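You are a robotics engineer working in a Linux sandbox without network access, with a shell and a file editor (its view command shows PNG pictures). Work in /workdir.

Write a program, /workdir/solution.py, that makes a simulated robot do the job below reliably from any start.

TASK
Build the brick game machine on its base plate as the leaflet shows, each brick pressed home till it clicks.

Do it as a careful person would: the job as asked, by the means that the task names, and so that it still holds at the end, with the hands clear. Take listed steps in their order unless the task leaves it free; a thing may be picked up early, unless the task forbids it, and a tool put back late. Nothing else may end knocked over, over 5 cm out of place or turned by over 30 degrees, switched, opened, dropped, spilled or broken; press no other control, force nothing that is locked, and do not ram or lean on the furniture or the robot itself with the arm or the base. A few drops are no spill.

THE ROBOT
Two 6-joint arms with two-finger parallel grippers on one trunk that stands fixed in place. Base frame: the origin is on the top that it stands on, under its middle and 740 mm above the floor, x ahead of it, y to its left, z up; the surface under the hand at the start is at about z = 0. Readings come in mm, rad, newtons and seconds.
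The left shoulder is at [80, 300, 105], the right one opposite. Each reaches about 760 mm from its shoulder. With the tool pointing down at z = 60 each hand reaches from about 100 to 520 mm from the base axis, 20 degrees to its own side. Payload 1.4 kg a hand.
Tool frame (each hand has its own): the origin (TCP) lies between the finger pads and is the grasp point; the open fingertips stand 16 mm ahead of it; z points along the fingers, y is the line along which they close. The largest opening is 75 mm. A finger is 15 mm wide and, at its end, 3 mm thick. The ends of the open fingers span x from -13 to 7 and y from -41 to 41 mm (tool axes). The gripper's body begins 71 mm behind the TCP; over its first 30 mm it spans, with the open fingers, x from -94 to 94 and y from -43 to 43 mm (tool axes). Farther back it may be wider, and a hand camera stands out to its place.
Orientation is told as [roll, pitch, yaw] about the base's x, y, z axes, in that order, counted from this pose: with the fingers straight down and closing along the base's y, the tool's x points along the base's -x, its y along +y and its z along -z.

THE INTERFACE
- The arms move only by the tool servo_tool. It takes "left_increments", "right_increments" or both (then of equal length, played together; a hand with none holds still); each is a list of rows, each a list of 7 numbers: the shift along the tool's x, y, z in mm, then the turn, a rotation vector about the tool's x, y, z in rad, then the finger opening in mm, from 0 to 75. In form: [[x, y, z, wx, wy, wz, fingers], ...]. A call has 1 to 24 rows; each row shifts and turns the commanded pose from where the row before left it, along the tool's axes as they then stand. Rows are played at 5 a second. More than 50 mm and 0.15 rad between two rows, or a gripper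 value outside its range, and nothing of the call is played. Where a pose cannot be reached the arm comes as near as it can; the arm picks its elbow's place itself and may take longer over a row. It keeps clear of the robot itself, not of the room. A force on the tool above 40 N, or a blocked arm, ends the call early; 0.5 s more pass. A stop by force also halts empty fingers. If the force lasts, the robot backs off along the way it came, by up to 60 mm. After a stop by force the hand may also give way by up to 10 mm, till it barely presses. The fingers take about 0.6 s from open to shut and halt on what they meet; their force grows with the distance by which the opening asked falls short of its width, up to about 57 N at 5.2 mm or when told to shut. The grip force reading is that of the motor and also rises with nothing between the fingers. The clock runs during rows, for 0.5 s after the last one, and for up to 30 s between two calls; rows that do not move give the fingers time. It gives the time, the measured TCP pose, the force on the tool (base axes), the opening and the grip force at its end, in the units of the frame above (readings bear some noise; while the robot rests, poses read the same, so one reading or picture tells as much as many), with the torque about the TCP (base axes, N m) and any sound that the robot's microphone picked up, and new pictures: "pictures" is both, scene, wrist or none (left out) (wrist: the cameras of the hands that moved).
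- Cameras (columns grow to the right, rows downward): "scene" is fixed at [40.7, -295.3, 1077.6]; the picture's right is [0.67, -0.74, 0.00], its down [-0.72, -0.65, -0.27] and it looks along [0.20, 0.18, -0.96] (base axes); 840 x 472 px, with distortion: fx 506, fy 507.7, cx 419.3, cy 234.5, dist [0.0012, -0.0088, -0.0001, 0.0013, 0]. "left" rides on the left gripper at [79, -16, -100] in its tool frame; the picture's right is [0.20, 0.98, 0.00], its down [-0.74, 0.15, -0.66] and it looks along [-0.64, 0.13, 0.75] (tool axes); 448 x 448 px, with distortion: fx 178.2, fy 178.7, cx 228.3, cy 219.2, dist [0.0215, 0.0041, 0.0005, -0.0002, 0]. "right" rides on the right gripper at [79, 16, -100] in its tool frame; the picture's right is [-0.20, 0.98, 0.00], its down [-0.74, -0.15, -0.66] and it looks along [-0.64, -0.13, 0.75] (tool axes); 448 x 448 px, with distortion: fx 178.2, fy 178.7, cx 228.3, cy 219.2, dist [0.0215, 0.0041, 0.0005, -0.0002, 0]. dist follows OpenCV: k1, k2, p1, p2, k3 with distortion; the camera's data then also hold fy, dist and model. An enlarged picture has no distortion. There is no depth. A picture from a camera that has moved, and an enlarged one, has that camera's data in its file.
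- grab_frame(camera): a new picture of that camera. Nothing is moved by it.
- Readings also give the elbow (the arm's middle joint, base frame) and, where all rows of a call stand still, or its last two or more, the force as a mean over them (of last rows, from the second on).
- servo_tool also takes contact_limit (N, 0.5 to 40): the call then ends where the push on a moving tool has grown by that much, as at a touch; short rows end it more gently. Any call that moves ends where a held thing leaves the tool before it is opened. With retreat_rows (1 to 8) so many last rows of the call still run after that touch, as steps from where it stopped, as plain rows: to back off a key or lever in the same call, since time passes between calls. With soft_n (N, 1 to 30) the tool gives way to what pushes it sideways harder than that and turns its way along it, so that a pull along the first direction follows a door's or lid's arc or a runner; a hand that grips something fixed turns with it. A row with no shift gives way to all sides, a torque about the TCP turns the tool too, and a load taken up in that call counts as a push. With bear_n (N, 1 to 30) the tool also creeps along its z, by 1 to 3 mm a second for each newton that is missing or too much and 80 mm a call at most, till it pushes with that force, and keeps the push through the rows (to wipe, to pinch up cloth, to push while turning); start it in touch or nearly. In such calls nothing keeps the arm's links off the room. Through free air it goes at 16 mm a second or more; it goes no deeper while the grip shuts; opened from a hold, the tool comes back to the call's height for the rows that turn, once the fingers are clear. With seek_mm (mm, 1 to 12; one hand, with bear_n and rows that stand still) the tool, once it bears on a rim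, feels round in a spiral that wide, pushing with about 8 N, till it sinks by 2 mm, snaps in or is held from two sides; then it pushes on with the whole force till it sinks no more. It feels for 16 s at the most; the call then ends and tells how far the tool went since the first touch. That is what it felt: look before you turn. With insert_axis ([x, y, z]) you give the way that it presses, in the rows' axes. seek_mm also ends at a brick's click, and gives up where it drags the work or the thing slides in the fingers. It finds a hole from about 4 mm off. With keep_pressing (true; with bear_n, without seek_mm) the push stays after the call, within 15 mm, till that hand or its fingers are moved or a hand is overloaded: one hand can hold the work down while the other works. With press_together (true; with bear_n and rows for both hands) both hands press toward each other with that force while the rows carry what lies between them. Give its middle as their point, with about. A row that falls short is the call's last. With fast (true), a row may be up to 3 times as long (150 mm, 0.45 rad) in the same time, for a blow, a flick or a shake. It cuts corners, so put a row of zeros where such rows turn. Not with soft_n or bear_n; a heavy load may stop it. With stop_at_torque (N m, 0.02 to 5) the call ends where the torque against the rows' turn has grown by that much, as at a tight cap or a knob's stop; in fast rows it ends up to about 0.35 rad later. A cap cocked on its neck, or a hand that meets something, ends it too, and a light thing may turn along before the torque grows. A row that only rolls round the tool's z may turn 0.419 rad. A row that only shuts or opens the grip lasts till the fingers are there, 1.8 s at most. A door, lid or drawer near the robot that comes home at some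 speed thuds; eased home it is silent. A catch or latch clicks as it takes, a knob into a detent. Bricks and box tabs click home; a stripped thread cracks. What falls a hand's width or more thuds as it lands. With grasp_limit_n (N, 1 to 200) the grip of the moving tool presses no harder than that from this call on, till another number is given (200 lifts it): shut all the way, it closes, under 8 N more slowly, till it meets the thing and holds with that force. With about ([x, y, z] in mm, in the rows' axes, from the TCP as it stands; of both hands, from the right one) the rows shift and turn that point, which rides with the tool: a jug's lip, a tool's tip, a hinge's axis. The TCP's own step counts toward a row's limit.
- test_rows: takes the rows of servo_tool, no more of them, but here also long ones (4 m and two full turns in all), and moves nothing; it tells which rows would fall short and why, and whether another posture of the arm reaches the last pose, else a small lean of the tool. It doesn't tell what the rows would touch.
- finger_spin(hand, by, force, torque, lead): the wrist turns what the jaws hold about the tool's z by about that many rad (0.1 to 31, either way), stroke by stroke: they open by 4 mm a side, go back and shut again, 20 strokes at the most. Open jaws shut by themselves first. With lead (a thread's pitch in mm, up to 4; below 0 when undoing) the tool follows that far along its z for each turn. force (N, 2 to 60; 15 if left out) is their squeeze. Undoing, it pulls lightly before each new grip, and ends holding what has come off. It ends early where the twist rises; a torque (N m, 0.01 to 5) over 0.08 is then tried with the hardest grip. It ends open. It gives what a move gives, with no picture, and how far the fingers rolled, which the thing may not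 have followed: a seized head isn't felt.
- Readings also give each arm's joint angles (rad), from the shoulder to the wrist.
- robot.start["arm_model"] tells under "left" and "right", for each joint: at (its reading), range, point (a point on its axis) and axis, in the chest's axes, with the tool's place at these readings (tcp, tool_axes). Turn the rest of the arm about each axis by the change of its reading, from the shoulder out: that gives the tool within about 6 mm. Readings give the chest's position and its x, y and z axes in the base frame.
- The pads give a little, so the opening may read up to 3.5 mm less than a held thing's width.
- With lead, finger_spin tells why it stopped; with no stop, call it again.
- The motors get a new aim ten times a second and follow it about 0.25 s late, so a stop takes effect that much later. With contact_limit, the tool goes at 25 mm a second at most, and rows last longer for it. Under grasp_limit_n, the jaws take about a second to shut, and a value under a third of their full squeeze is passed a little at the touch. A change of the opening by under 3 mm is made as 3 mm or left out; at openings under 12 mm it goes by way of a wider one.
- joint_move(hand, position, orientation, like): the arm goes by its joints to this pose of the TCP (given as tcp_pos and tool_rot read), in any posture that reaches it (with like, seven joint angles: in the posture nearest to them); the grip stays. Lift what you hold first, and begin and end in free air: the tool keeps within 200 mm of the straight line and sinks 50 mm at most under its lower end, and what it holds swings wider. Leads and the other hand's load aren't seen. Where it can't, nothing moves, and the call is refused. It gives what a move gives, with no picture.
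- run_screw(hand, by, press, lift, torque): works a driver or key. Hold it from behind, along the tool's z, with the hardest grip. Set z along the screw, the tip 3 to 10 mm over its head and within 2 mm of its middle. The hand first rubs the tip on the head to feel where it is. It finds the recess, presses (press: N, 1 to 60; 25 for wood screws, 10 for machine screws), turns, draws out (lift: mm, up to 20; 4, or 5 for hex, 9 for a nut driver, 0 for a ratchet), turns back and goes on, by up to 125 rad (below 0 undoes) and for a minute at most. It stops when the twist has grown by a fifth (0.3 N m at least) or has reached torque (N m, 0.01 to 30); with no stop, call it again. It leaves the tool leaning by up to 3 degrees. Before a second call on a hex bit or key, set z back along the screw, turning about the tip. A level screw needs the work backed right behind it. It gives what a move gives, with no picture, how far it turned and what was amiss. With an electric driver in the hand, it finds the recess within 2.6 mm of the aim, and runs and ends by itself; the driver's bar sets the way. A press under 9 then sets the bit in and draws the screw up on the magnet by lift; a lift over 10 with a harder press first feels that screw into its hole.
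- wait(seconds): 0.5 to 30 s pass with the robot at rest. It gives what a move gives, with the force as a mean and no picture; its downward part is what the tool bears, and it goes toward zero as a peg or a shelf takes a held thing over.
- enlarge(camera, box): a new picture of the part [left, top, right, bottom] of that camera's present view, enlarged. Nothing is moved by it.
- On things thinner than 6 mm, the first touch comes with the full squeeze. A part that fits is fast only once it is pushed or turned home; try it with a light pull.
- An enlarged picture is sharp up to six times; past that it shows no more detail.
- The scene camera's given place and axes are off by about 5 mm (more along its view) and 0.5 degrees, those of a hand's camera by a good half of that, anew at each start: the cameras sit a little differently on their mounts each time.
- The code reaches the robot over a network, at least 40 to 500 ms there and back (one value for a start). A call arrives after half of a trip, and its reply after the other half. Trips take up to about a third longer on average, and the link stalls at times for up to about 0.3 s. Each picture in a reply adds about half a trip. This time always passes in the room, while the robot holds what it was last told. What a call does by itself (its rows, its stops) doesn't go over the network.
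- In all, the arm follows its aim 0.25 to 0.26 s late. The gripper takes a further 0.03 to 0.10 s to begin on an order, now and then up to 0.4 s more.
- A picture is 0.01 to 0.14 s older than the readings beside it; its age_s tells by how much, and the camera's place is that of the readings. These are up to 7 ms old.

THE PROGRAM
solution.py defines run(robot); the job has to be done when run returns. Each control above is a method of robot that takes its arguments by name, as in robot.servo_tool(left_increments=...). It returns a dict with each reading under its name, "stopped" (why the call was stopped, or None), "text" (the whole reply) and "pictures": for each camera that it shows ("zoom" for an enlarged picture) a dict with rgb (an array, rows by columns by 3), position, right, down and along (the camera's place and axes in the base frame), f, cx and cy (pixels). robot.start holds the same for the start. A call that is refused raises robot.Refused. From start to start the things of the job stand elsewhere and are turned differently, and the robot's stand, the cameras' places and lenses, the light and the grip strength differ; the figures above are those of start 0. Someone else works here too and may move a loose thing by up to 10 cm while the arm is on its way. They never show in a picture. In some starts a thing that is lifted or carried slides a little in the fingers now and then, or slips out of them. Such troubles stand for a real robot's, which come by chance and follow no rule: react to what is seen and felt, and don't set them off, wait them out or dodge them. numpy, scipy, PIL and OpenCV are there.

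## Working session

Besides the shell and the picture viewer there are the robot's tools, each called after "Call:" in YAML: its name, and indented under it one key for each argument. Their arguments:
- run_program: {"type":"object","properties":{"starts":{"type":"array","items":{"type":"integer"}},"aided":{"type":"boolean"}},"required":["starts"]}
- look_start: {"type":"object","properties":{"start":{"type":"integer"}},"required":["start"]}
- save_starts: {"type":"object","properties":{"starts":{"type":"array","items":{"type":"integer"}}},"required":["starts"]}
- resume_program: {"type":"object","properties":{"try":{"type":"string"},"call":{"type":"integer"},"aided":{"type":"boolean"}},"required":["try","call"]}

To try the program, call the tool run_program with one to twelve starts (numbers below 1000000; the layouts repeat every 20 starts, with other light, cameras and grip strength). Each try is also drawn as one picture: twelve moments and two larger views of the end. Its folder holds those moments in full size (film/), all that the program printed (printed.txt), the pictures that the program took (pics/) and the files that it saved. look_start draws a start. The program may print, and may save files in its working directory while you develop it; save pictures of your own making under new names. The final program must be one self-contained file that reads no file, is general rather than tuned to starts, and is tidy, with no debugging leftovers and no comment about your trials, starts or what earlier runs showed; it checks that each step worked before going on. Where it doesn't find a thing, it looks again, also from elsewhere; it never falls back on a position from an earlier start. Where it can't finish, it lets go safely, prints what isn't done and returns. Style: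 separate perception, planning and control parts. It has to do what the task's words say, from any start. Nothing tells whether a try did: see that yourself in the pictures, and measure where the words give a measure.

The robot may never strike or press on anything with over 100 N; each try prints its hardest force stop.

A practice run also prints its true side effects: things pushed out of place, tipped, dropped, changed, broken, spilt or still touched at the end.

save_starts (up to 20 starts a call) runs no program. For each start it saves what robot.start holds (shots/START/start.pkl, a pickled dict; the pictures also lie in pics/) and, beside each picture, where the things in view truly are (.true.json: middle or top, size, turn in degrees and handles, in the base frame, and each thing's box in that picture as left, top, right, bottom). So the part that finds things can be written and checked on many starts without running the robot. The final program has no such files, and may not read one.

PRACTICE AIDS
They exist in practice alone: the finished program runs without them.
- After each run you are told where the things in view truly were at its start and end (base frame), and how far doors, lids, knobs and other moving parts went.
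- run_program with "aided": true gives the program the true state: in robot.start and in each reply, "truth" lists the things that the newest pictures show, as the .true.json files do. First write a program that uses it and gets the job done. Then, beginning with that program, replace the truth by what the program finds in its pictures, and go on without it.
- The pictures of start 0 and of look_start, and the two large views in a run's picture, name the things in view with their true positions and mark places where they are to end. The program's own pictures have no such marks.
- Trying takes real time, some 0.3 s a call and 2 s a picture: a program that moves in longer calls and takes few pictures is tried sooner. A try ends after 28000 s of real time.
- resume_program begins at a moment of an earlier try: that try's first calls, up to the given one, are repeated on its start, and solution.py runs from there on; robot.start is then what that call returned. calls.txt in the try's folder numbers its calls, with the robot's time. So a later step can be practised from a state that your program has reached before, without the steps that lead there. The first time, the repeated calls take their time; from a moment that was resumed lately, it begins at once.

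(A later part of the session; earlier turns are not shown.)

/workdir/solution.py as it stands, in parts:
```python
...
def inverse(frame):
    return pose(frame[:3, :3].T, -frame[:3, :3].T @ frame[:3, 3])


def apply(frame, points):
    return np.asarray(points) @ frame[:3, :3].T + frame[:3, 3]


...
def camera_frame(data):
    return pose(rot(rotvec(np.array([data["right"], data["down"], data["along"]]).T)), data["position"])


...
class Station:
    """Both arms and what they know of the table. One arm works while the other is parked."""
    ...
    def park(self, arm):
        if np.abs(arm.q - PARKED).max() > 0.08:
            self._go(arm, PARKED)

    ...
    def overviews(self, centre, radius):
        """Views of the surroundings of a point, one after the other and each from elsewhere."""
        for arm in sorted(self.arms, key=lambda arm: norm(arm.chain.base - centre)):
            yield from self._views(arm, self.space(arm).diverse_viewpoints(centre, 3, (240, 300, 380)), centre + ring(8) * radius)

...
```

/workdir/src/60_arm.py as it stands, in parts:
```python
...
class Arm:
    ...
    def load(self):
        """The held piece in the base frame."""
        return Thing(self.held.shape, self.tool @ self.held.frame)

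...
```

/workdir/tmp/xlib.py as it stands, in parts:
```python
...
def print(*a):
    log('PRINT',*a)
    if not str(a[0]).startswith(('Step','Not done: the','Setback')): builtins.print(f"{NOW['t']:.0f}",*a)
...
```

```bash
cd /workdir && cat src/00_head.py src/20_kit.py src/80_job.py
```

```text
"""Builds the brick game machine of the leaflet on its base plate.

Lengths are in mm, angles in rad, forces in N. A pose is a 4 x 4 matrix; a
twist is a shift followed by a rotation vector, both in the axes of the pose
that it changes.
"""
import collections
import contextlib
import functools
import itertools
import re
from dataclasses import dataclass, field, replace

import cv2
import numpy as np
from scipy.optimize import least_squares
from scipy.spatial import ConvexHull
from scipy.spatial.transform import Rotation


# =============================================================================
# The kit and the leaflet
# =============================================================================

PITCH = 16.0
BRICK_HEIGHT = 19.2
PLATE_HEIGHT = 6.4
SLOPE_LIP = 6.9
SIDE_PLAY = 0.3
WALL = 3.0
STUD_HEIGHT = 4.05
STUD_RADIUS = 4.7
HOLE_RADIUS = 2.88
STUD_CAPTURE = 0.85
BOARD_HEIGHT = 9.0
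BOARD_HALF = np.array([150.0, 400.0])


class Kind:
    """A sort of piece. Its frame lies in the middle of its foot, x along it and z up."""

    def __init__(self, name, colour, length, width, height, form="box"):
        self.name, self.colour, self.height, self.form = name, colour, height, form
        self.look = colour, length, width, form
        self.half = np.array([length, width]) * PITCH / 2 - SIDE_PLAY
        a, b = self.half
        corners = box([-a, -b, 0], [a, b, height])
        self.studs = np.array([[(i - (length - 1) / 2) * PITCH, (j - (width - 1) / 2) * PITCH, height]
                               for i in range(length) for j in range(width)])
        self.symmetry = 4 if length == width else 2
        if form == "slope":
            profile = [(-b, 0), (-b, SLOPE_LIP), (0, height), (b, height), (b, 0)]
            corners = [(x, y, z) for x in (-a, a) for y, z in profile]
            self.studs = self.studs[self.studs[:, 1] > 0]
            self.symmetry = 1
        elif form == "round":
            corners = np.concatenate([ring(24) * (a - 0.15) + level * Z for level in (0, height)])
            self.symmetry = 24
        self.solid = Solid(corners)
        self.hollow = Solid(self.solid.corners * [*1 - WALL / self.half, 0.5])
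        self.centre = height / 2 * Z
        stud_tops = self.studs[:, None] + ring(8) * (STUD_RADIUS - 0.5) + STUD_HEIGHT * Z
        self.extremes = np.r_[self.solid.corners, stud_tops.reshape(-1, 3)]


BASE_PLATE = Kind("grey base plate", "grey", 6, 6, PLATE_HEIGHT)
PURPLE_2X4 = Kind("purple 2x4 brick", "purple", 4, 2, BRICK_HEIGHT)
PURPLE_1X4 = Kind("purple 1x4 brick", "purple", 4, 1, BRICK_HEIGHT)
PURPLE_1X2 = Kind("purple 1x2 brick", "purple", 2, 1, BRICK_HEIGHT)
PURPLE_PLATE = Kind("purple 2x4 plate", "purple", 4, 2, PLATE_HEIGHT)
BLACK_2X2 = Kind("black 2x2 brick", "black", 2, 2, BRICK_HEIGHT)
BLACK_PLATE = Kind("black 2x4 plate", "black", 4, 2, PLATE_HEIGHT)
TEAL_2X4 = Kind("teal 2x4 brick", "teal", 4, 2, BRICK_HEIGHT)
TEAL_SLOPE = Kind("teal sloped brick", "teal", 4, 2, BRICK_HEIGHT, "slope")
YELLOW_2X4 = Kind("yellow 2x4 brick", "yellow", 4, 2, BRICK_HEIGHT)
WHITE_PLATE = Kind("white 1x2 plate", "white", 2, 1, PLATE_HEIGHT)
RED_ROUND = Kind("red round brick", "red", 1, 1, BRICK_HEIGHT, "round")


@dataclass(eq=False)
class Part:
    """A piece at its place in the frame of the base plate."""
    kind: Kind
    frame: np.ndarray
    step: int = 0


def leaflet_part(step, kind, columns, rows, bricks_below, plates_below=0):
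    """Columns count 0 to 5 from the left, rows 0 to 5 from the machine's front."""
    position = [(np.mean(columns) - 2.5) * PITCH, (np.mean(rows) - 2.5) * PITCH,
                bricks_below * BRICK_HEIGHT + (1 + plates_below) * PLATE_HEIGHT]
    runs_backward = np.ptp(rows) > np.ptp(columns)
    return Part(kind, pose(rot(Z * np.pi / 2 * runs_backward), position), step)


# Within a step the rear piece comes first, so that the front one does not hide it from the camera.
LEAFLET = (
    Part(BASE_PLATE, pose(), 1),
    leaflet_part(2, PURPLE_2X4, (1, 4), (3, 4), 0),
    leaflet_part(2, PURPLE_2X4, (1, 4), (1, 2), 0),
    leaflet_part(3, PURPLE_2X4, (1, 4), (3, 4), 1),
    leaflet_part(3, BLACK_2X2, (2, 3), (1, 2), 1),
    leaflet_part(4, PURPLE_1X2, (1, 1), (1, 2), 1),
    leaflet_part(4, PURPLE_1X2, (4, 4), (1, 2), 1),
    leaflet_part(5, PURPLE_2X4, (1, 2), (1, 4), 2),
    leaflet_part(5, PURPLE_2X4, (3, 4), (1, 4), 2),
    leaflet_part(6, PURPLE_1X4, (1, 4), (4, 4), 3),
    leaflet_part(6, TEAL_SLOPE, (1, 4), (2, 3), 3),
    leaflet_part(7, BLACK_PLATE, (1, 4), (0, 1), 3),
    leaflet_part(8, WHITE_PLATE, (3, 4), (0, 0), 3, 1),
    leaflet_part(8, RED_ROUND, (1, 1), (0, 0), 3, 1),
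    leaflet_part(9, TEAL_2X4, (1, 4), (3, 4), 4),
    leaflet_part(10, PURPLE_1X4, (1, 4), (4, 4), 5),
    leaflet_part(10, YELLOW_2X4, (1, 4), (2, 3), 5),
    leaflet_part(11, PURPLE_PLATE, (1, 4), (3, 4), 6),
)
KIT = collections.Counter(part.kind for part in LEAFLET[1:])


# =============================================================================
# The job
# =============================================================================

class Job:
    """Works through the leaflet, part by part."""

    TRIES = 24

    def __init__(self, robot):
        self.station = Station(robot)
        self.arms, self.world = self.station.arms, self.station.world
        self.troubles = Setback, robot.Refused
        self.loose = 0         # parts that have yet to click
        self.silent = 0        # how many of them were pressed in vain
        self.newest = None     # the part that was put on last, until it is made fast
        self.unsettled = False  # whether something was heard to pop or fall

    @property
    def built(self):
        return self.world.model.shape.parts if self.world.model else ()

    @property
    def missing(self):
        return [part for part in LEAFLET[1:] if part not in self.built]

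    def persist(self, step, *arguments):
        """Repeats a step until it tells that it is done, tidying up after each setback."""
        for _ in range(self.TRIES):
            try:
                if step(*arguments):
                    return
            except self.troubles as trouble:
                print(f"Setback: {trouble}")
                self.recover(isinstance(trouble, ModelMoved))
        raise Setback("too many tries have failed")

    def recover(self, model_moved=False):
        """Gets the hands empty and into free air."""
        for _ in range(3):
            try:
                for arm in self.station.working_arm_first():
                    self.free_hand(arm)
                self.station.last_driven = None
                if model_moved:
                    self.station.find_model()
                    self.station.inspect_model()
                return
            except self.troubles as trouble:
                print(f"Setback: {trouble}")

    def free_hand(self, arm):
        if arm.held and arm.opening > 5:
            arm.relax()
            arm.rise(30)
            set_down(self.station, arm, spots_as_held(self.arms, self.world, arm))
            return
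        lost, arm.held = arm.held, None
        if self.station.space(arm).room_clearance(arm.q, arm.opening) < 12:
            arm.relax()
            arm.grip(min(arm.opening + 5, FULL_OPENING))
            arm.rise(30)
        if lost:
            self.station.look_around(np.r_[apply(arm.tool, lost.centre)[:2], BOARD_HEIGHT], lost.kind)

    def prepare(self):
        self.station.survey()
        self.world.model.frame = best_heading(self.arms, self.world)
        return True

    def advance(self, tried):
        """Moves a piece on its way to the next place of the model; tells whether it is there."""
        self.secure()
        part = self.missing[0]
        self.world.settle()
        moves = itertools.islice(Planner(self.arms, self.world, part, tried).moves(), 60)
        move = next(filter(self.station.can_take, moves), None)
        if move is None:
            self.station.search_table(part.kind)
            return False
        arm = move.arm
        tried.append(move)
        pick_up(self.station, move)
        if move.spot is not None:
            set_down(self.station, arm, [move.spot, *spots_as_held(self.arms, self.world, arm)])
            return False
        _, target = Planner(self.arms, self.world, part).seat(arm, move.grasp, arm.held)
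        if target is None:
            raise Setback(f"the {part.kind.name} cannot be seated as it is held")
        try:
            Seating(self.station, arm, part, target).run()
        except self.troubles:
            if part in self.missing:
                raise
            self.recover()
        self.newest = part
        return True

    def listen(self):
        """Counts in the sounds since the last time. A part that comes loose pops once for each that bears it."""
        sounds = self.station.sounds
        pops = [sound for sound, _ in itertools.groupby(sounds)].count("pop")
        self.loose = max(self.loose + pops - sounds.count("click"), int(sounds[-1:] == ["pop"]))
        self.unsettled |= any(sound != "click" for sound in sounds)
        sounds.clear()

    def press_home(self, spots, owed):
        """Presses on one spot after the other as long as more than so many clicks are owed."""
        while spots and self.loose > owed:
            spot = spots.pop(0)
            press_with_fingertips(self.station, spot)
            self.listen()
            self.steady_bearer(spot.part)
        return True

    def steady_bearer(self, part):
        """Each push on a jutting part levers on its bearer, which is therefore pressed down again."""
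        if juts_out(part):
            self.persist(self.press_home, spots_on_bearer(part, self.built)[:1], -1)

    def make_fast(self, part):
        """Gets the click that a new part owes."""
        clicked = "click" in self.station.sounds
        self.loose += 1
        self.listen()
        self.steady_bearer(part)
        if not clicked:
            self.persist(self.press_home, spots_on(part, self.built), self.loose - 1)

    def secure(self):
        """Presses home what has come loose, and inspects the model if there is doubt about it."""
        for _ in range(3):
            self.listen()
            self.persist(self.press_home, spots_for_loose_part(self.built), self.silent)
            if self.loose > self.silent or self.unsettled:
                self.persist(self.inspect)
            self.silent = self.loose
            if not self.station.sounds:
                return

    def inspect(self):
        count = len(self.missing)
        self.station.inspect_model()
        self.loose, self.unsettled = max(0, self.loose + count - len(self.missing)), False
        return True

    def build(self):
        self.persist(self.prepare)
        for _ in range(2 * len(LEAFLET)):
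            self.persist(self.advance, [])
            self.make_fast(self.newest)
            print(f"Step {self.newest.step}: the {self.newest.kind.name} is on")
            self.unsettled |= not self.missing
            self.secure()
            if not self.missing:
                return

    def finish(self):
        self.recover()
        for arm in self.arms:
            self.station.park(arm)

    def report(self):
        if self.loose:
            print(f"Not confirmed: {self.loose} of the parts gave no click, even when pressed again")
        for part in self.missing:
            print(f"Not done: the {part.kind.name} of step {part.step} is not built in")


def run(robot):
    job = Job(robot)
    for stage in (job.build, job.finish):
        try:
            stage()
        except Exception as trouble:
            print(f"Giving up: {trouble}")
    job.report()
```

```bash
cd /workdir && cat > tmp/last.py <<'E'
import sys,glob,cv2,numpy as np
ims=[]
for d in sorted(glob.glob(f'/workdir/runs/{sys.argv[1]}_*')):
    n=sum('enlarge' in l for l in open(d+'/calls.txt'))
    fs=sorted(glob.glob(d+'/pics/*_zoom.png'),key=lambda f:int(f.split('/')[-1].split('_')[0]))
    print(d,n,len(fs),fs[-1].split('/')[-1])
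    im=cv2.resize(cv2.imread(fs[-1])[::-1,::-1].copy(),(380,380),interpolation=cv2.INTER_AREA)
    for col,w in(((0,0,0),3),((255,255,255),1)):cv2.putText(im,d.split('start')[-1],(2,16),0,.6,col,w,cv2.LINE_AA)
    ims.append(im)
while len(ims)%4: ims.append(ims[0]*0)
cv2.imwrite('/workdir/tmp/a.png',np.vstack([np.hstack(ims[i:i+4]) for i in range(0,len(ims),4)]))
E
python3 tmp/last.py 061
```

```text
/workdir/runs/061_start1000 370 370 1502_zoom.png
/workdir/runs/061_start1003 308 308 1200_zoom.png
/workdir/runs/061_start1004 324 324 1279_zoom.png
/workdir/runs/061_start1005 347 347 1535_zoom.png
/workdir/runs/061_start1006 355 355 1428_zoom.png
/workdir/runs/061_start1007 292 292 1188_zoom.png
/workdir/runs/061_start1008 339 339 1378_zoom.png
/workdir/runs/061_start1010 333 333 1322_zoom.png
/workdir/runs/061_start1013 350 350 1421_zoom.png
/workdir/runs/061_start1014 367 367 1455_zoom.png
/workdir/runs/061_start1016 399 399 1795_zoom.png
/workdir/runs/061_start1018 309 309 1240_zoom.png
```

View /workdir/tmp/a.png

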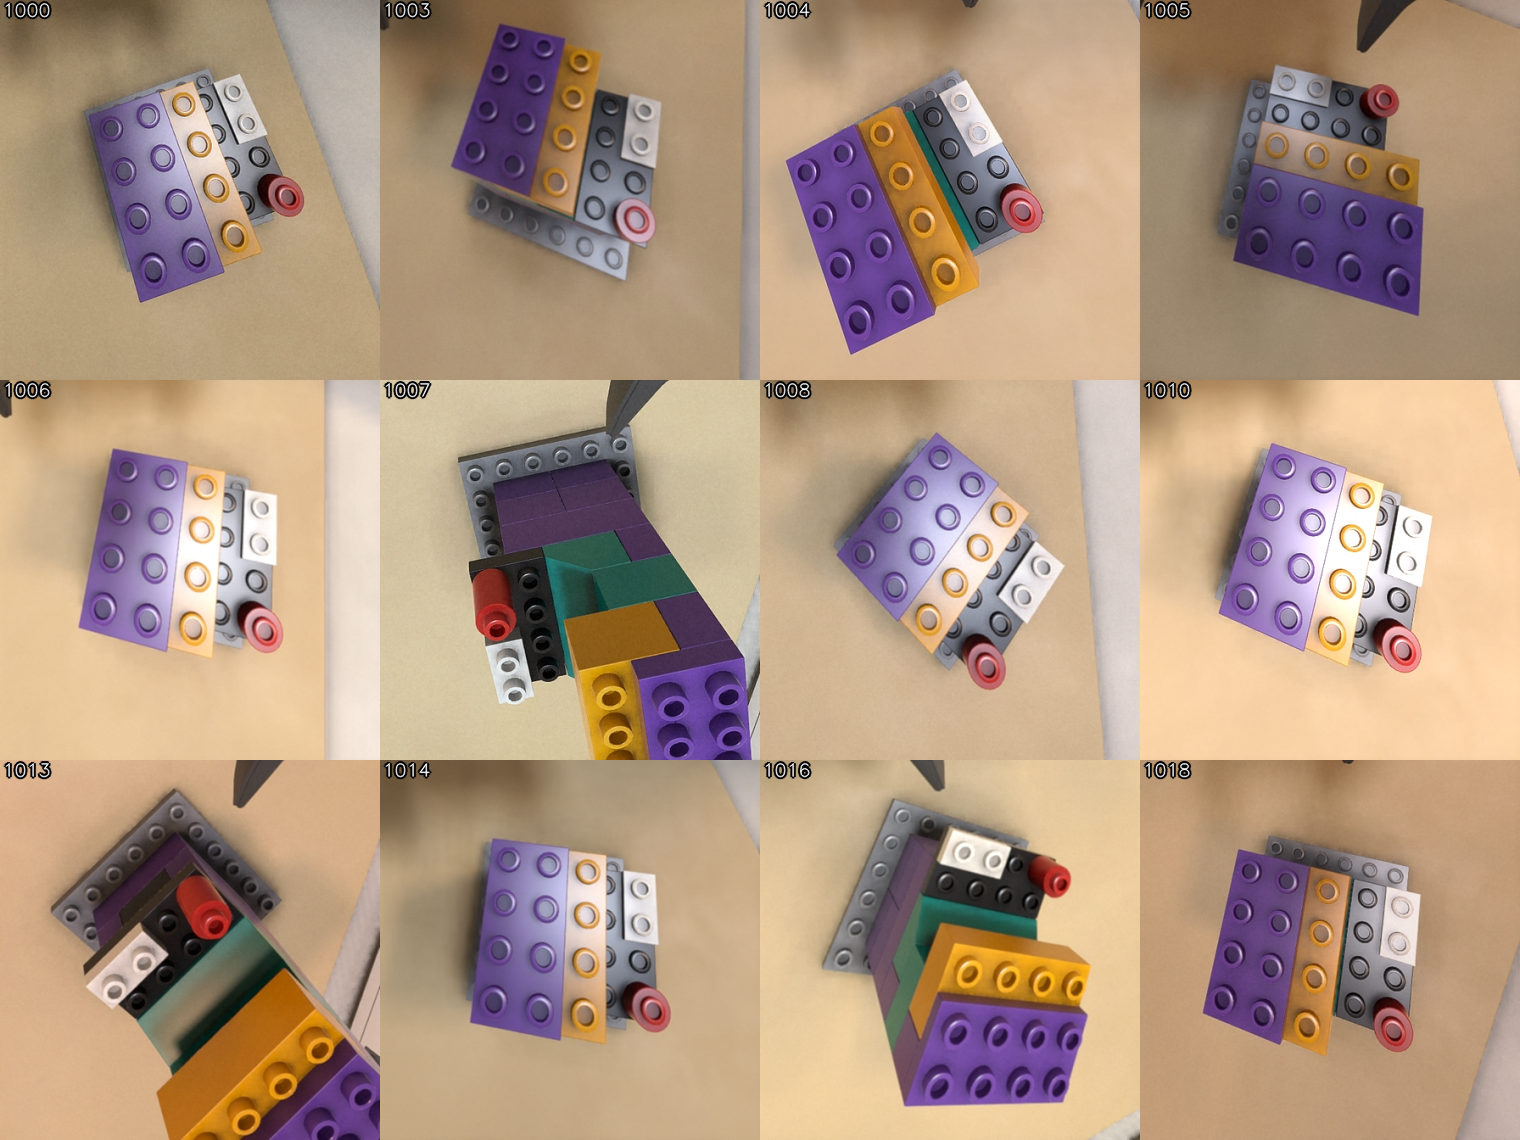

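```bash
cd /workdir && ls runs | sed 's/_start/ /' | awk '{a[$1]=a[$1]" "$2} END{for(k in a) print k":"a[k]}' | sort | sed -n 15,30p; ls shots | tr '\n' ' '; ls tmp/*.png | tr '\n' ' '; grep -il leaflet tmp/*.py | tr '\n' ' '; python3 -c "
import json,glob
f=sorted(glob.glob('shots/0/pics/*scene*true.json'))
print(f)
d=json.load(open(f[0]))
print(type(d)); 
for t in (d if isinstance(d,list) else d.get('things',d)):
    print(str(t)[:200])
" | tail -8
```

```text
016: 8
017: 2
018: 8
019: 2
020: 8
021: 2
022: 16 18
023: 16 4
024: 20 21 23 25 26 27 30 31 33 34 37 38
025: 102 103 105 108 109 118
026: 102 103 108 109
027: 200 201 202 203 205 206 207 208 209 211 213 217
028: 0
029: 0 200 217
030: 14 4
031: 220 222 223 224 225 226 230 231 233 234 236 237
0 1 10 11 12 13 14 15 16 17 18 19 2 224 244 3 4 5 6 7 8 804 812 813 9 tmp/a.png tmp/b.png tmp/bias.py tmp/e.py tmp/e1.py tmp/e80.py tmp/e86.py tmp/final_051.py tmp/final_056.py tmp/final_061.py tmp/off.py tmp/pry.py tmp/seated.py tmp/show.py tmp/t1.py tmp/t20.py tmp/t30.py tmp/t35.py tmp/t37.py tmp/t38.py tmp/t40.py tmp/t50.py tmp/t71.py tmp/t74.py tmp/t76.py tmp/t77.py tmp/t9.py tmp/t90.py tmp/t94.py tmp/t98.py tmp/t99.py tmp/xlib.py {'name': 'purple one-by-four brick', 'centre': [229.0, -538.0, 21.0], 'size': [64.0, 16.0, 23.0], 'yaw': 55.0, 'tilt': 0, 'foot_top_z': [9.0, 32.0], 'box': [563, 370, 583, 404]}
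{'name': 'teal two-by-four sloped brick', 'centre': [368.0, -458.0, 21.0], 'size': [32.0, 64.0, 23.0], 'yaw': 128.0, 'tilt': 0, 'foot_top_z': [9.0, 32.0], 'box': [574, 291, 592, 324]}
{'name': 'black two-by-four building plate', 'centre': [387.0, -106.0, 14.0], 'size': [64.0, 32.0, 11.0], 'yaw': -88.0, 'tilt': 0, 'foot_top_z': [9.0, 20.0], 'box': [445, 181, 476, 208]}
{'name': 'red round brick', 'centre': [211.0, 17.0, 8.0], 'size': [16.0, 16.0, 23.0], 'yaw': 88.0, 'tilt': 90, 'foot_top_z': [-3.0, 18.0], 'box': [361, 210, 372, 221]}
{'name': 'white one-by-two building plate', 'centre': [156.0, -57.0, 5.0], 'size': [32.0, 16.0, 11.0], 'yaw': -43.0, 'tilt': 0, 'foot_top_z': [0.0, 11.0], 'box': [366, 252, 381, 261]}
{'name': 'teal two-by-four brick', 'centre': [371.0, -546.0, 21.0], 'size': [64.0, 32.0, 23.0], 'yaw': -122.0, 'tilt': 0, 'foot_top_z': [9.0, 32.0], 'box': [604, 318, 634, 353]}
{'name': 'purple one-by-four brick', 'centre': [261.0, -129.0, 21.0], 'size': [64.0, 16.0, 23.0], 'yaw': 0.0, 'tilt': 0, 'foot_top_z': [9.0, 32.0], 'box': [418, 227, 444, 255]}
{'name': 'yellow two-by-four brick', 'centre': [474.0, -476.0, 21.0], 'size': [64.0, 32.0, 23.0], 'yaw': 86.0, 'tilt': 0, 'foot_top_z': [9.0, 32.0], 'box': [603, 259, 639, 292]}
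```

```bash
cd /workdir && cat src/65_station.py
```

```text
# =============================================================================
# Control: taking the arms about the table and looking around
# =============================================================================

class Station:
    """Both arms and what they know of the table. One arm works while the other is parked."""

    def __init__(self, robot):
        self.sounds = []
        self.arms = [Arm(robot, hand, self.sounds) for hand in HANDS]
        self.world = World()
        self.scans = itertools.count()
        self.last_driven = None

    def space(self, arm, without=None):
        return Space(arm, self.arms, self.world, [thing for thing in self.world.things if thing is not without])

    def obstacles(self, with_model=True):
        return solids(stand_blocks(self.arms) + (self.world.model.blocks if with_model else []))

    def working_arm_first(self):
        return sorted(self.arms, key=lambda arm: -norm(arm.q - PARKED))

    def _take_over(self, arm):
        if arm is not self.last_driven:
            arm.reset_aim()
            self.last_driven = arm

    def _go(self, arm, q):
        self._take_over(arm)
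        load = arm.held.extremes if arm.held else NO_LOAD
        for _ in range(3):
            if arm.follow(self.space(arm).route(arm.q, q, max(arm.opening, arm.fingers), load)):
                return
            arm.swing_up(20)
        raise OutOfReach(f"the {arm.hand} arm finds no way")

    def park(self, arm):
        if np.abs(arm.q - PARKED).max() > 0.08:
            self._go(arm, PARKED)

    def travel(self, arm, q, opening=None):
        """Takes an arm to a posture. Its fingers, if empty, go to the opening once they have room for that."""
        for other in self.arms:
            if other is not arm:
                self.park(other)
        if opening is not None and not arm.held:
            space = self.space(arm)
            if min(space.room_clearance(arm.q, each) for each in np.linspace(arm.opening, opening, 5)) < 0:
                self._take_over(arm)
                arm.swing_up(25)
            arm.fingers = opening
        self._go(arm, q)

    def can_take(self, move):
        """Asks the robot whether it lets the hand come to a grasp, if that lies close to the robot itself."""
        arm, opening, tool = move.arm, move.grasp.opening, move.piece.frame @ move.grasp.tool
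        q, above = (arm.calibration.solve(shift(height * Z) @ tool) for height in (0, STANDOFF))
        space = self.space(arm)
        if min(space.own_clearance(q, opening), space.own_clearance(above, opening)) > 30:
            return True
        for each in self.working_arm_first():
            self.park(each)
        self._take_over(arm)
        arm.grip(opening)
        drawn_back = np.r_[above[0], DRAWN_BACK, above[5]]
        way = [*np.linspace(arm.aim, drawn_back, 3)[1:], *np.linspace(drawn_back, above, 4)[1:-1]]
        return arm.allows(way, [above, above + arm.lead(above - drawn_back), q + arm.lead(q - above),
                                q + arm.lead(arm.SHOULDER), q + arm.lead(above - q)])

    def measure_mount(self, arm):
        """Finds how the camera sits on the hand, against backgrounds until one shows the fingertips well."""
        results = []
        for x, y in ((330, 260), (300, 190), (380, 200), (270, 280)):
            self.travel(arm, arm.posture(tool_pose([x, arm.side * y, 110])))
            tips = np.concatenate([solid.corners for solid in finger_solids(FULL_OPENING, 1)])
            results.append(mount_from_fingertips(arm.look(apply(arm.tool, tips), 20)))
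            if results[-1][1] > 0.5:
                break
        arm.calibration.set_mount(max(results, key=lambda result: result[1])[0])

    def scan(self, near, far):
        """Views of the table between near and far to each arm's side; no far means past the board's end."""
        views, board = [], self.world.board
        for arm in self.working_arm_first():
            cells = table_cells(arm.side, near, far or board.extent(arm.side) + 70)
            for q, area in self.space(arm).cover(cells, next(self.scans)) if len(cells) else ():
                self.travel(arm, q, FULL_OPENING)
                views.append(arm.take(area))
        return views

    def _views(self, arm, postures, points, margin=12.0):
        """A view of the points from each of the postures that the arm gets to."""
        for q in postures:
            try:
                self.travel(arm, q, FULL_OPENING)
            except OutOfReach:
                continue
            yield arm.look(points, margin)

    def overviews(self, centre, radius):
        """Views of the surroundings of a point, one after the other and each from elsewhere."""
        for arm in sorted(self.arms, key=lambda arm: norm(arm.chain.base - centre)):
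            yield from self._views(arm, self.space(arm).diverse_viewpoints(centre, 3, (240, 300, 380)), centre + ring(8) * radius)

    def _plate_sightings(self, plate):
        sightings = []
        for arm in self.working_arm_first():
            postures = self.space(arm).diverse_viewpoints(plate.centre, 6, (200, 260, 320, 380))
            for view in self._views(arm, sorted(postures, key=lambda q: q[5]), plate.extremes, 25):
                found = Finder(view.picture(), None, self.obstacles(False)).find([plate.shape])
                sightings += [Sighting(view, thing) for thing in found if thing.score > SURE]
        return sightings

    def _still_there(self, sighting):
        """Whether a second look from the same place shows the base plate as the sighting did."""
        arm, plate = next(arm for arm in self.arms if arm.calibration is sighting.view.calibration), sighting.thing
        self.travel(arm, sighting.view.q)
        seen = refit_model(arm.look(plate.extremes, 25).picture(), plate, plate.shape.centre, True)
        return seen.score > FAIR_FIT and norm((seen.centre - plate.centre)[:2]) < 7

    def _piece_sightings(self, views, least_score, kinds=KIT):
        obstacles = self.obstacles()
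        return group_sightings([Sighting(view, thing) for view in views
                                for thing in pieces_in(view, self.world.board, obstacles, kinds)
                                if thing.score > least_score], 35)

    def survey(self):
        """Calibrates arms and cameras, and finds base plate, board and pieces."""
        world, calibrations = self.world, [arm.calibration for arm in self.arms]
        for arm in self.arms:
            self.measure_mount(arm)
        views = self.scan(-100, 390)
        plates = [thing for view in views
                  for thing in Finder(view.picture(), None, self.obstacles(False)).find([model_shape(LEAFLET[:1])])]
        for plate in sorted(plates, key=lambda thing: -thing.score)[:3]:
            sightings = self._plate_sightings(plate)
            if len(sightings) >= 5:
                break
        else:
            raise Setback("the base plate was not found")
        if not self._still_there(sightings[0]):
            raise Setback("the base plate was moved while it was measured")
        world.model = Thing(model_shape(LEAFLET[:1]), calibrate(calibrations, sightings))
        world.board = find_board((view.picture() for view in views), world.model)
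        views += self.scan(400, None)
        world.model.frame = calibrate(calibrations, sightings, self._piece_sightings(views, 0.65))
        world.board = find_board((view.picture() for view in views), world.model)
        world.pieces = [group[0].thing for group in self._piece_sightings(views, SURE - 0.02)]

    def look_around(self, centre, kind):
        """Takes stock of the pieces near a point, from more sides as long as none of the kind shows."""
        for view in self.overviews(centre, 130):
            found = [group[0].thing for group in self._piece_sightings([view], SURE - 0.02)]
            self.world.renew(found)
            if any(thing.kind is kind and norm(thing.centre - centre) < 130 for thing in found):
                return

    def search_table(self, kind):
        """Looks over the whole table for a piece of this kind, then more closely at whatever may be one."""
        likely = [group[0].thing for group in self._piece_sightings(self.scan(-100, None), 0.4, [kind])]
        self.world.renew([thing for thing in likely if thing.score > SURE])
        for thing in sorted(likely, key=lambda thing: thing.kind.look != kind.look)[:6]:
            if not any(piece.kind is kind for piece in self.world.pieces):
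                self.look_around(thing.centre, kind)

    def find_model(self):
        """Finds the model anew, as it may have been moved or have lost its last parts."""
        model = self.world.model
        shapes = list(dict.fromkeys(model.shape.minus(model.shape.parts[:0:-1][:count]) for count in (0, 1, 3)))
        for view in self.overviews(model.centre, 150):
            found = Finder(view.picture(), self.world.board, self.obstacles(False)).find(shapes, heading(model.frame))
            best = max(found, key=lambda thing: thing.score, default=None)
            if best and best.score > 0.62:
                model.frame = best.frame
                return
        raise ModelMoved("the model was not found")

    def inspect_model(self):
        """Checks the uncovered parts. One that no view shows in its place counts as a loose piece again."""
        model = self.world.model
        doubtful, strays, located = model.shape.uncovered(), {}, False
        for view in self.overviews(model.centre, 75) if doubtful else ():
            picture = view.picture()
            seen = refit_model(picture, model, model.shape.centre, True)
            if seen.score < FAIR_FIT:
                continue
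            model.frame, located = seen.frame, True
            for part in list(doubtful):
                piece, in_place = part_as_seen(picture, model, part)
                strays[part] = strays.get(part) or piece
                if in_place:
                    doubtful.remove(part)
            if not doubtful:
                break
        if doubtful and not located:
            raise ModelMoved("the model is not where it was")
        model.shape = model.shape.minus(doubtful)
        for part in doubtful:
            print(f"The {part.kind.name} is not in its place")
            if strays[part]:
                self.world.pieces.append(strays[part])
            else:
                self.look_around(model.frame[:3, 3], part.kind)
```

```bash
cd /workdir && cat src/60_arm.py && python3 -c "
import json,glob
for s in (2,4,8,9,12,15,16,19):
    out=[]
    for f in sorted(glob.glob(f'shots/{s}/pics/*true.json')):
        d=json.load(open(f))
        for t in (d if isinstance(d,list) else d.get('things',d)):
            if 'board' in t['name'] or 'leaf' in t['name'] or 'base plate' in t['name']: out.append((t['name'],t['centre']))
    print(s,out)
"
```

```text
# =============================================================================
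# Control: one soft arm with its gripper and camera
# =============================================================================

class Setback(Exception):
    """A step did not work and may be tried anew."""


class ModelMoved(Setback):
    """The model has to be found again first."""


class OutOfReach(Setback):
    """An arm cannot take a pose, or the robot keeps it from there."""


class Arm:
    """Drives the joints through their friction: each one moves only when its aim is a band ahead of it."""

    BAND = np.array([7, 25, 21, 22, 18, 18]) * 1e-3
    STICTION = np.array([[6, 18, 12, 7, 7, 0], [6, 3, 8, 7, 8, 0]]) * 1e-3
    PULSE_GAIN = np.array([0.45, 0.8, 0.6, 0.55, 0.45, 0.55])
    PULSE_SCATTER = np.array([1.2, 4.0, 3.0, 2.0, 1.2, 1.2]) * 1e-3
    SHOULDER = np.eye(6)[1]

    def __init__(self, robot, hand, sounds):
        self.robot, self.hand, self.side = robot, hand, HANDS[hand]
        self.chain = Chain(robot.start["arm_model"][hand], np.round(robot.start["chest position"]), self.side)
        self.lens = robot.start["pictures"][hand]
        self.sounds = sounds
        self._read(robot.start)
        self.aim = self.q.copy()
        self.push = np.zeros(6)
        self.bands, self.stiction = np.array([self.BAND] * 2), self.STICTION.copy()
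        self.fingers = FULL_OPENING
        self.held = self.grasp = None
        self.given_mount = inverse(self.chain.forward(self.q)) @ camera_frame(self.lens)
        self.calibration = Calibration(self.chain, self.given_mount)

    def _read(self, reply):
        self.reply = reply
        angles = np.array(reply[f"{self.hand}_joint angles"])[MOVING_JOINTS]
        implied = self.chain.solve(tool_pose(reply[f"{self.hand}_tcp_pos"], *reply[f"{self.hand}_tool_rot"][::-1]))
        agree = implied is not None and np.abs(implied - angles).max() < 0.01
        self.q = (angles + implied) / 2 if agree else angles
        self.opening = reply[f"{self.hand}_gripper_width"]
        self.force = np.array(reply[f"{self.hand}_contact_force"])
        self.sounds += (reply.get("heard") or "").replace(",", " ").split()

    @property
    def tool(self):
        return self.calibration.tool(self.q, self.push)

    @property
    def load(self):
        """The held piece in the base frame."""
        return Thing(self.held.shape, self.tool @ self.held.frame)

    @property
    def has_load(self):
        return self.held is not None and self.opening > self.grasp.width - 3

    def posture(self, tool):
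        q = self.calibration.solve(tool)
        if self.chain.slack(q) < 0.025:
            raise OutOfReach(f"the {self.hand} arm does not reach")
        return q

    def _rows(self, aims):
        poses = [self.chain.forward(q) for q in [self.aim, *aims]]
        return {f"{self.hand}_increments": [[*twist_between(a, b).tolist(), float(self.fingers)]
                                            for a, b in zip(poses, poses[1:])]}

    def allows(self, way, aims):
        """Whether the robot would take these joint aims at the end of a way, with the fingers as they are."""
        short = re.search(r"short: rows? ([\d, ]+)", self.robot.test_rows(**self._rows([*way, *aims]))["text"])
        return short is None or max(map(int, re.findall(r"\d+", short[1]))) <= len(way)

    def play(self, aims, step=45.0):
        """Sends joint aims, one to a row unless they lie more than a step apart. Tells whether none fell short."""
        aims = self._paced(np.clip(aims, *(self.chain.limits + [0.012, -0.012]).T), step)
        for first in range(0, len(aims), 24):
            self._read(self.robot.servo_tool(**self._rows(aims[first:first + 24])))
            self.aim = np.array(aims[first:first + 24][-1])
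            if self.reply["stopped"]:
                self.aim = self.q.copy()
                raise Setback(f"the {self.hand} arm was stopped: {self.reply['stopped']}")
            if f"{self.hand} hand out of reach" in self.reply["text"]:
                self.reset_aim()
                return False
        return True

    def reset_aim(self):
        """Rows count from the commanded pose, which any stop changes; this makes it the present pose."""
        self.aim = self.q.copy()
        with contextlib.suppress(self.robot.Refused):
            self._read(self.robot.joint_move(hand=self.hand, position=self.reply[f"{self.hand}_tcp_pos"],
                                             orientation=self.reply[f"{self.hand}_tool_rot"],
                                             like=self.reply[f"{self.hand}_joint angles"]))

    def _paced(self, aims, step):
        """The aims with as many between them as keeps each row within the step."""
        result, last = [], self.aim
        for aim in aims:
            for count in itertools.count(1):
                between = np.linspace(last, aim, count + 1)
                poses = [self.chain.forward(q) for q in between]
                twists = np.array([twist_between(a, b) for a, b in zip(poses, poses[1:])])
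                if norm(twists[:, :3]).max() <= step and norm(twists[:, 3:]).max() <= 0.14:
                    break
            result += list(between[1:])
            last = aim
        return result

    def lead(self, change):
        """How far the aims have to be ahead of joints that are to change by so much."""
        return np.clip(change / 0.004, -1, 1) * np.where(change > 0, self.bands[1], self.bands[0])

    def follow(self, path):
        """Takes the joints briskly along a path, and tells whether they got to its end."""
        changes = np.diff([self.q, *path], axis=0)
        aims = [q + 0.85 * self.lead(change) for q, change in zip(path, changes)]
        self.push = np.where(np.abs(changes[-1]) > 0.004, np.sign(changes[-1]), self.push)
        return self.play(aims + aims[-1:] * 2) or np.abs(self.q - path[-1]).max() < 0.06

    def slide(self, tool):
        """Takes the tool gently along a straight line, and learns from how far each joint trails."""
        start, step = self.tool, twist_between(self.tool, tool)
        shares = np.linspace(0, 1, int(norm(step[:3]) / 25) + 2)[1:]
        path = [self.q] + [self.posture(twisted(start, step * share)) for share in shares]
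        changes = np.diff(path, axis=0)
        self.push = np.where(np.abs(changes[-1]) > 0.004, np.sign(changes[-1]), self.push)
        self.play([self.q + 0.9 * self.lead(changes[0])])
        aims = [q + self.lead(change) for q, change in zip(path[1:], changes)]
        if self.play(aims + aims[-1:], 12.0):
            entries = (changes[-1] > 0).astype(int), range(6)
            trail = np.clip(np.sign(changes[-1]) * (self.aim - self.q), 0.2 * self.BAND, 1.9 * self.BAND)
            self.bands[entries] += 0.4 * (trail - self.bands[entries]) * (np.abs(changes[-1]) > 0.015)
        elif norm(twist_between(self.tool, tool)[:3]) > 12:
            raise OutOfReach(f"the {self.hand} arm fell short of its aim")

    def misalignment(self, carried, target, tolerance, hover=0.0):
        """How far a frame that rides on the tool is from its target, and how the joints change that, in tolerances.

        With a hover, the frame is to wait that high, where the shoulder alone will bring it down onto the target.
        """
        now, jacobian = self.tool @ carried, self.chain.jacobian(self.q, carried[:3, 3])
        error = np.r_[target[:3, 3] - now[:3, 3], rotvec(target[:3, :3] @ now[:3, :3].T)]
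        landing = np.eye(6)
        if hover:
            landing[[0, 1, 3, 4, 5], 2] = -jacobian[[0, 1, 3, 4, 5], 1] / jacobian[2, 1]
        return (landing @ error + hover * np.eye(6)[2]) / tolerance, landing @ jacobian / tolerance[:, None]

    def nudge(self, error, effect):
        """Mends a misalignment by a brief pulse on those joints that add the least scatter."""
        def plan(joints):
            change = np.zeros(6)
            change[list(joints)] = np.linalg.lstsq(effect[:, joints], error, rcond=None)[0]
            left, scatter = error - effect @ change, np.hypot(self.PULSE_SCATTER, 0.25 * change) * (change != 0)
            return not within_tolerance(left, 0.8), left @ left + ((effect * scatter) ** 2).sum(), change

        choices = (joints for count in range(1, 7) for joints in itertools.combinations(range(6), count))
        change = min(map(plan, choices), key=lambda option: option[:2])[2]
        start, way, size = self.q, np.sign(change), np.abs(change)
        entries = (way > 0).astype(int), range(6)
        pulse = self.bands[entries] + self.stiction[entries] + np.minimum(size / self.PULSE_GAIN, size + 0.009)
        if self.play([start + way * pulse, start + change], 49.0):
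            lacking = way * (start + change - self.q) / self.PULSE_GAIN
            self.stiction[entries] += np.clip(lacking * 0.7 / (1 + size / 0.01), -0.005, 0.005)
            self.stiction = np.clip(self.stiction, self.STICTION - 0.012, self.STICTION + 0.016)

    def align(self, carried, target, tolerance, hover=0.0, tries=8):
        for _ in range(tries):
            error, effect = self.misalignment(carried, target, tolerance, hover)
            if within_tolerance(error):
                break
            self.nudge(error, effect)

    def swing(self, point, height, gently=False):
        """Brings a point of the tool to a height by the shoulder, while friction holds the other joints."""
        start, slope = self.q, self.chain.jacobian(self.q, point)[2, 1]
        way = self.push[1] = 1 if apply(self.tool, point)[2] > height else -1
        for extra in (0, 0.004) if gently else (0, 0.005, 0.01):
            to_go = (height - apply(self.tool, point)[2]) / slope
            if extra and way * to_go * -slope < 1.0:
                break
            taut = self.q[1] - start[1] + way * (self.bands[int(way > 0), 1] + extra)
            self.play(start + np.outer(taut + np.linspace(0, to_go, 3), self.SHOULDER), 12.0)

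    def swing_up(self, height):
        self.swing(TIP * Z, apply(self.tool, TIP * Z)[2] + height)

    def rise(self, height):
        """Lifts the tool straight up or, where the arm cannot do that, by the shoulder alone."""
        goal = shift(height * Z) @ self.tool
        try:
            self.slide(goal)
        except OutOfReach:
            self.swing(TIP * Z, apply(goal, TIP * Z)[2])

    def press(self, point, force):
        """Presses a point of the tool straight down, long enough for a piece to sink."""
        aim = pressing_aim(self.chain, self.q, point, force - 1.5 * (1 - self.SHOULDER)) + self.lead(self.SHOULDER)
        self.play([*np.linspace(self.aim, aim, 4)[1:], *[aim] * 4])

    def ease(self):
        """Stops the shoulder from following what gives way. A sound that came just before a picture would be lost."""
        self.play([self.aim - self.lead(self.SHOULDER)] * 2)

    def relax(self):
        self.play(np.linspace(self.aim, self.q + 0.7 * self.lead(-self.SHOULDER), 3)[1:])

    def grip(self, opening):
        self.fingers = opening
        self.play([self.aim] * 2)

    def take(self, area):
        """A view of an area of the hand's picture, once the arm is at rest."""
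        for _ in range(3):
            data = self.robot.enlarge(camera=self.hand, box=list(area))["pictures"]["zoom"]
            view = View(data, self.calibration, self.q, self.push.copy(), self.opening)
            moved = twist_between(self.chain.forward(self.q) @ self.given_mount, camera_frame(data))
            if norm(moved[:3]) < 2 and norm(moved[3:]) < 0.013:
                break
            self.play([self.aim])
        return view

    def look(self, points, margin=12.0):
        """A view that shows the given points of the base frame."""
        seen = apply(inverse(self.tool @ self.calibration.mount), points)
        flat = seen[:, :2] / np.maximum(seen[:, 2:], 30)
        flat *= 1 + self.lens["dist"][0] * (flat ** 2).sum(1, keepdims=True)
        size = np.array(self.lens["rgb"].shape[1::-1])
        pixels = np.clip(flat * self.lens["f"] + [self.lens["cx"], self.lens["cy"]], 0, size)
        side = int(np.clip(np.ptp(pixels, axis=0).max() + 2 * margin, size.min() / 5, size.min()))
        left, top = np.clip((pixels.min(0) + pixels.max(0) - side) / 2, 0, size - side).astype(int).tolist()
        return self.take([left, top, left + side, top + side])


def tolerances(across, height, tilt, yaw):
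    return np.array([across, across, height, tilt, tilt, yaw])


def within_tolerance(error, factor=1.0):
    return max(norm(error[:2]), abs(error[2]), norm(error[3:5]), abs(error[5])) < factor
2 [('grey base plate', [340.0, -116.0, 14.0]), ('grey base plate', [340.0, -116.0, 14.0]), ('grey base plate', [340.0, -116.0, 14.0])]
4 [('grey base plate', [381.0, -220.0, 14.0]), ('grey base plate', [381.0, -220.0, 14.0]), ('grey base plate', [381.0, -220.0, 14.0])]
8 [('grey base plate', [319.0, -134.0, 14.0]), ('grey base plate', [319.0, -134.0, 14.0]), ('grey base plate', [319.0, -134.0, 14.0])]
9 [('grey base plate', [362.0, -28.0, 14.0]), ('grey base plate', [362.0, -28.0, 14.0]), ('grey base plate', [362.0, -28.0, 14.0])]
12 [('grey base plate', [336.0, -84.0, 14.0]), ('grey base plate', [336.0, -84.0, 14.0]), ('grey base plate', [336.0, -84.0, 14.0])]
15 [('grey base plate', [349.0, 38.0, 14.0]), ('grey base plate', [349.0, 38.0, 14.0]), ('grey base plate', [349.0, 38.0, 14.0])]
16 [('grey base plate', [265.0, -69.0, 14.0]), ('grey base plate', [265.0, -69.0, 14.0]), ('grey base plate', [265.0, -69.0, 14.0])]
19 [('grey base plate', [366.0, 6.0, 14.0]), ('grey base plate', [366.0, 6.0, 14.0]), ('grey base plate', [366.0, 6.0, 14.0])]
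```

```bash
cd /workdir && cat src/[0-8]*.py > solution.py && cat >> solution.py <<'E'


def run(robot):
    station = Station(robot)
    y0 = [t for t in robot.start["truth"] if "base plate" in t["name"]][0]["centre"][1]
    for arm in station.arms:
        station.park(arm)
    area = np.array([[x, y0 + y, 0.0] for x in (520, 820) for y in (-300, 300)])
    cam = robot.start["pictures"]["scene"]
    seen = apply(inverse(camera_frame(cam)), area)
    px = seen[:, :2] / seen[:, 2:] * cam["f"] + [cam["cx"], cam["cy"]]
    px = np.clip(px, 0, np.array(cam["rgb"].shape[1::-1]))
    robot.enlarge(camera="scene", box=[int(v) for v in (*px.min(0), *px.max(0))])
    for view in itertools.islice(station.overviews(np.array([640.0, y0, 0.0]), 230), 2):
        pass
E
grep -n "truth" tmp/xlib.py | head -5
```

```text
(no output)
```

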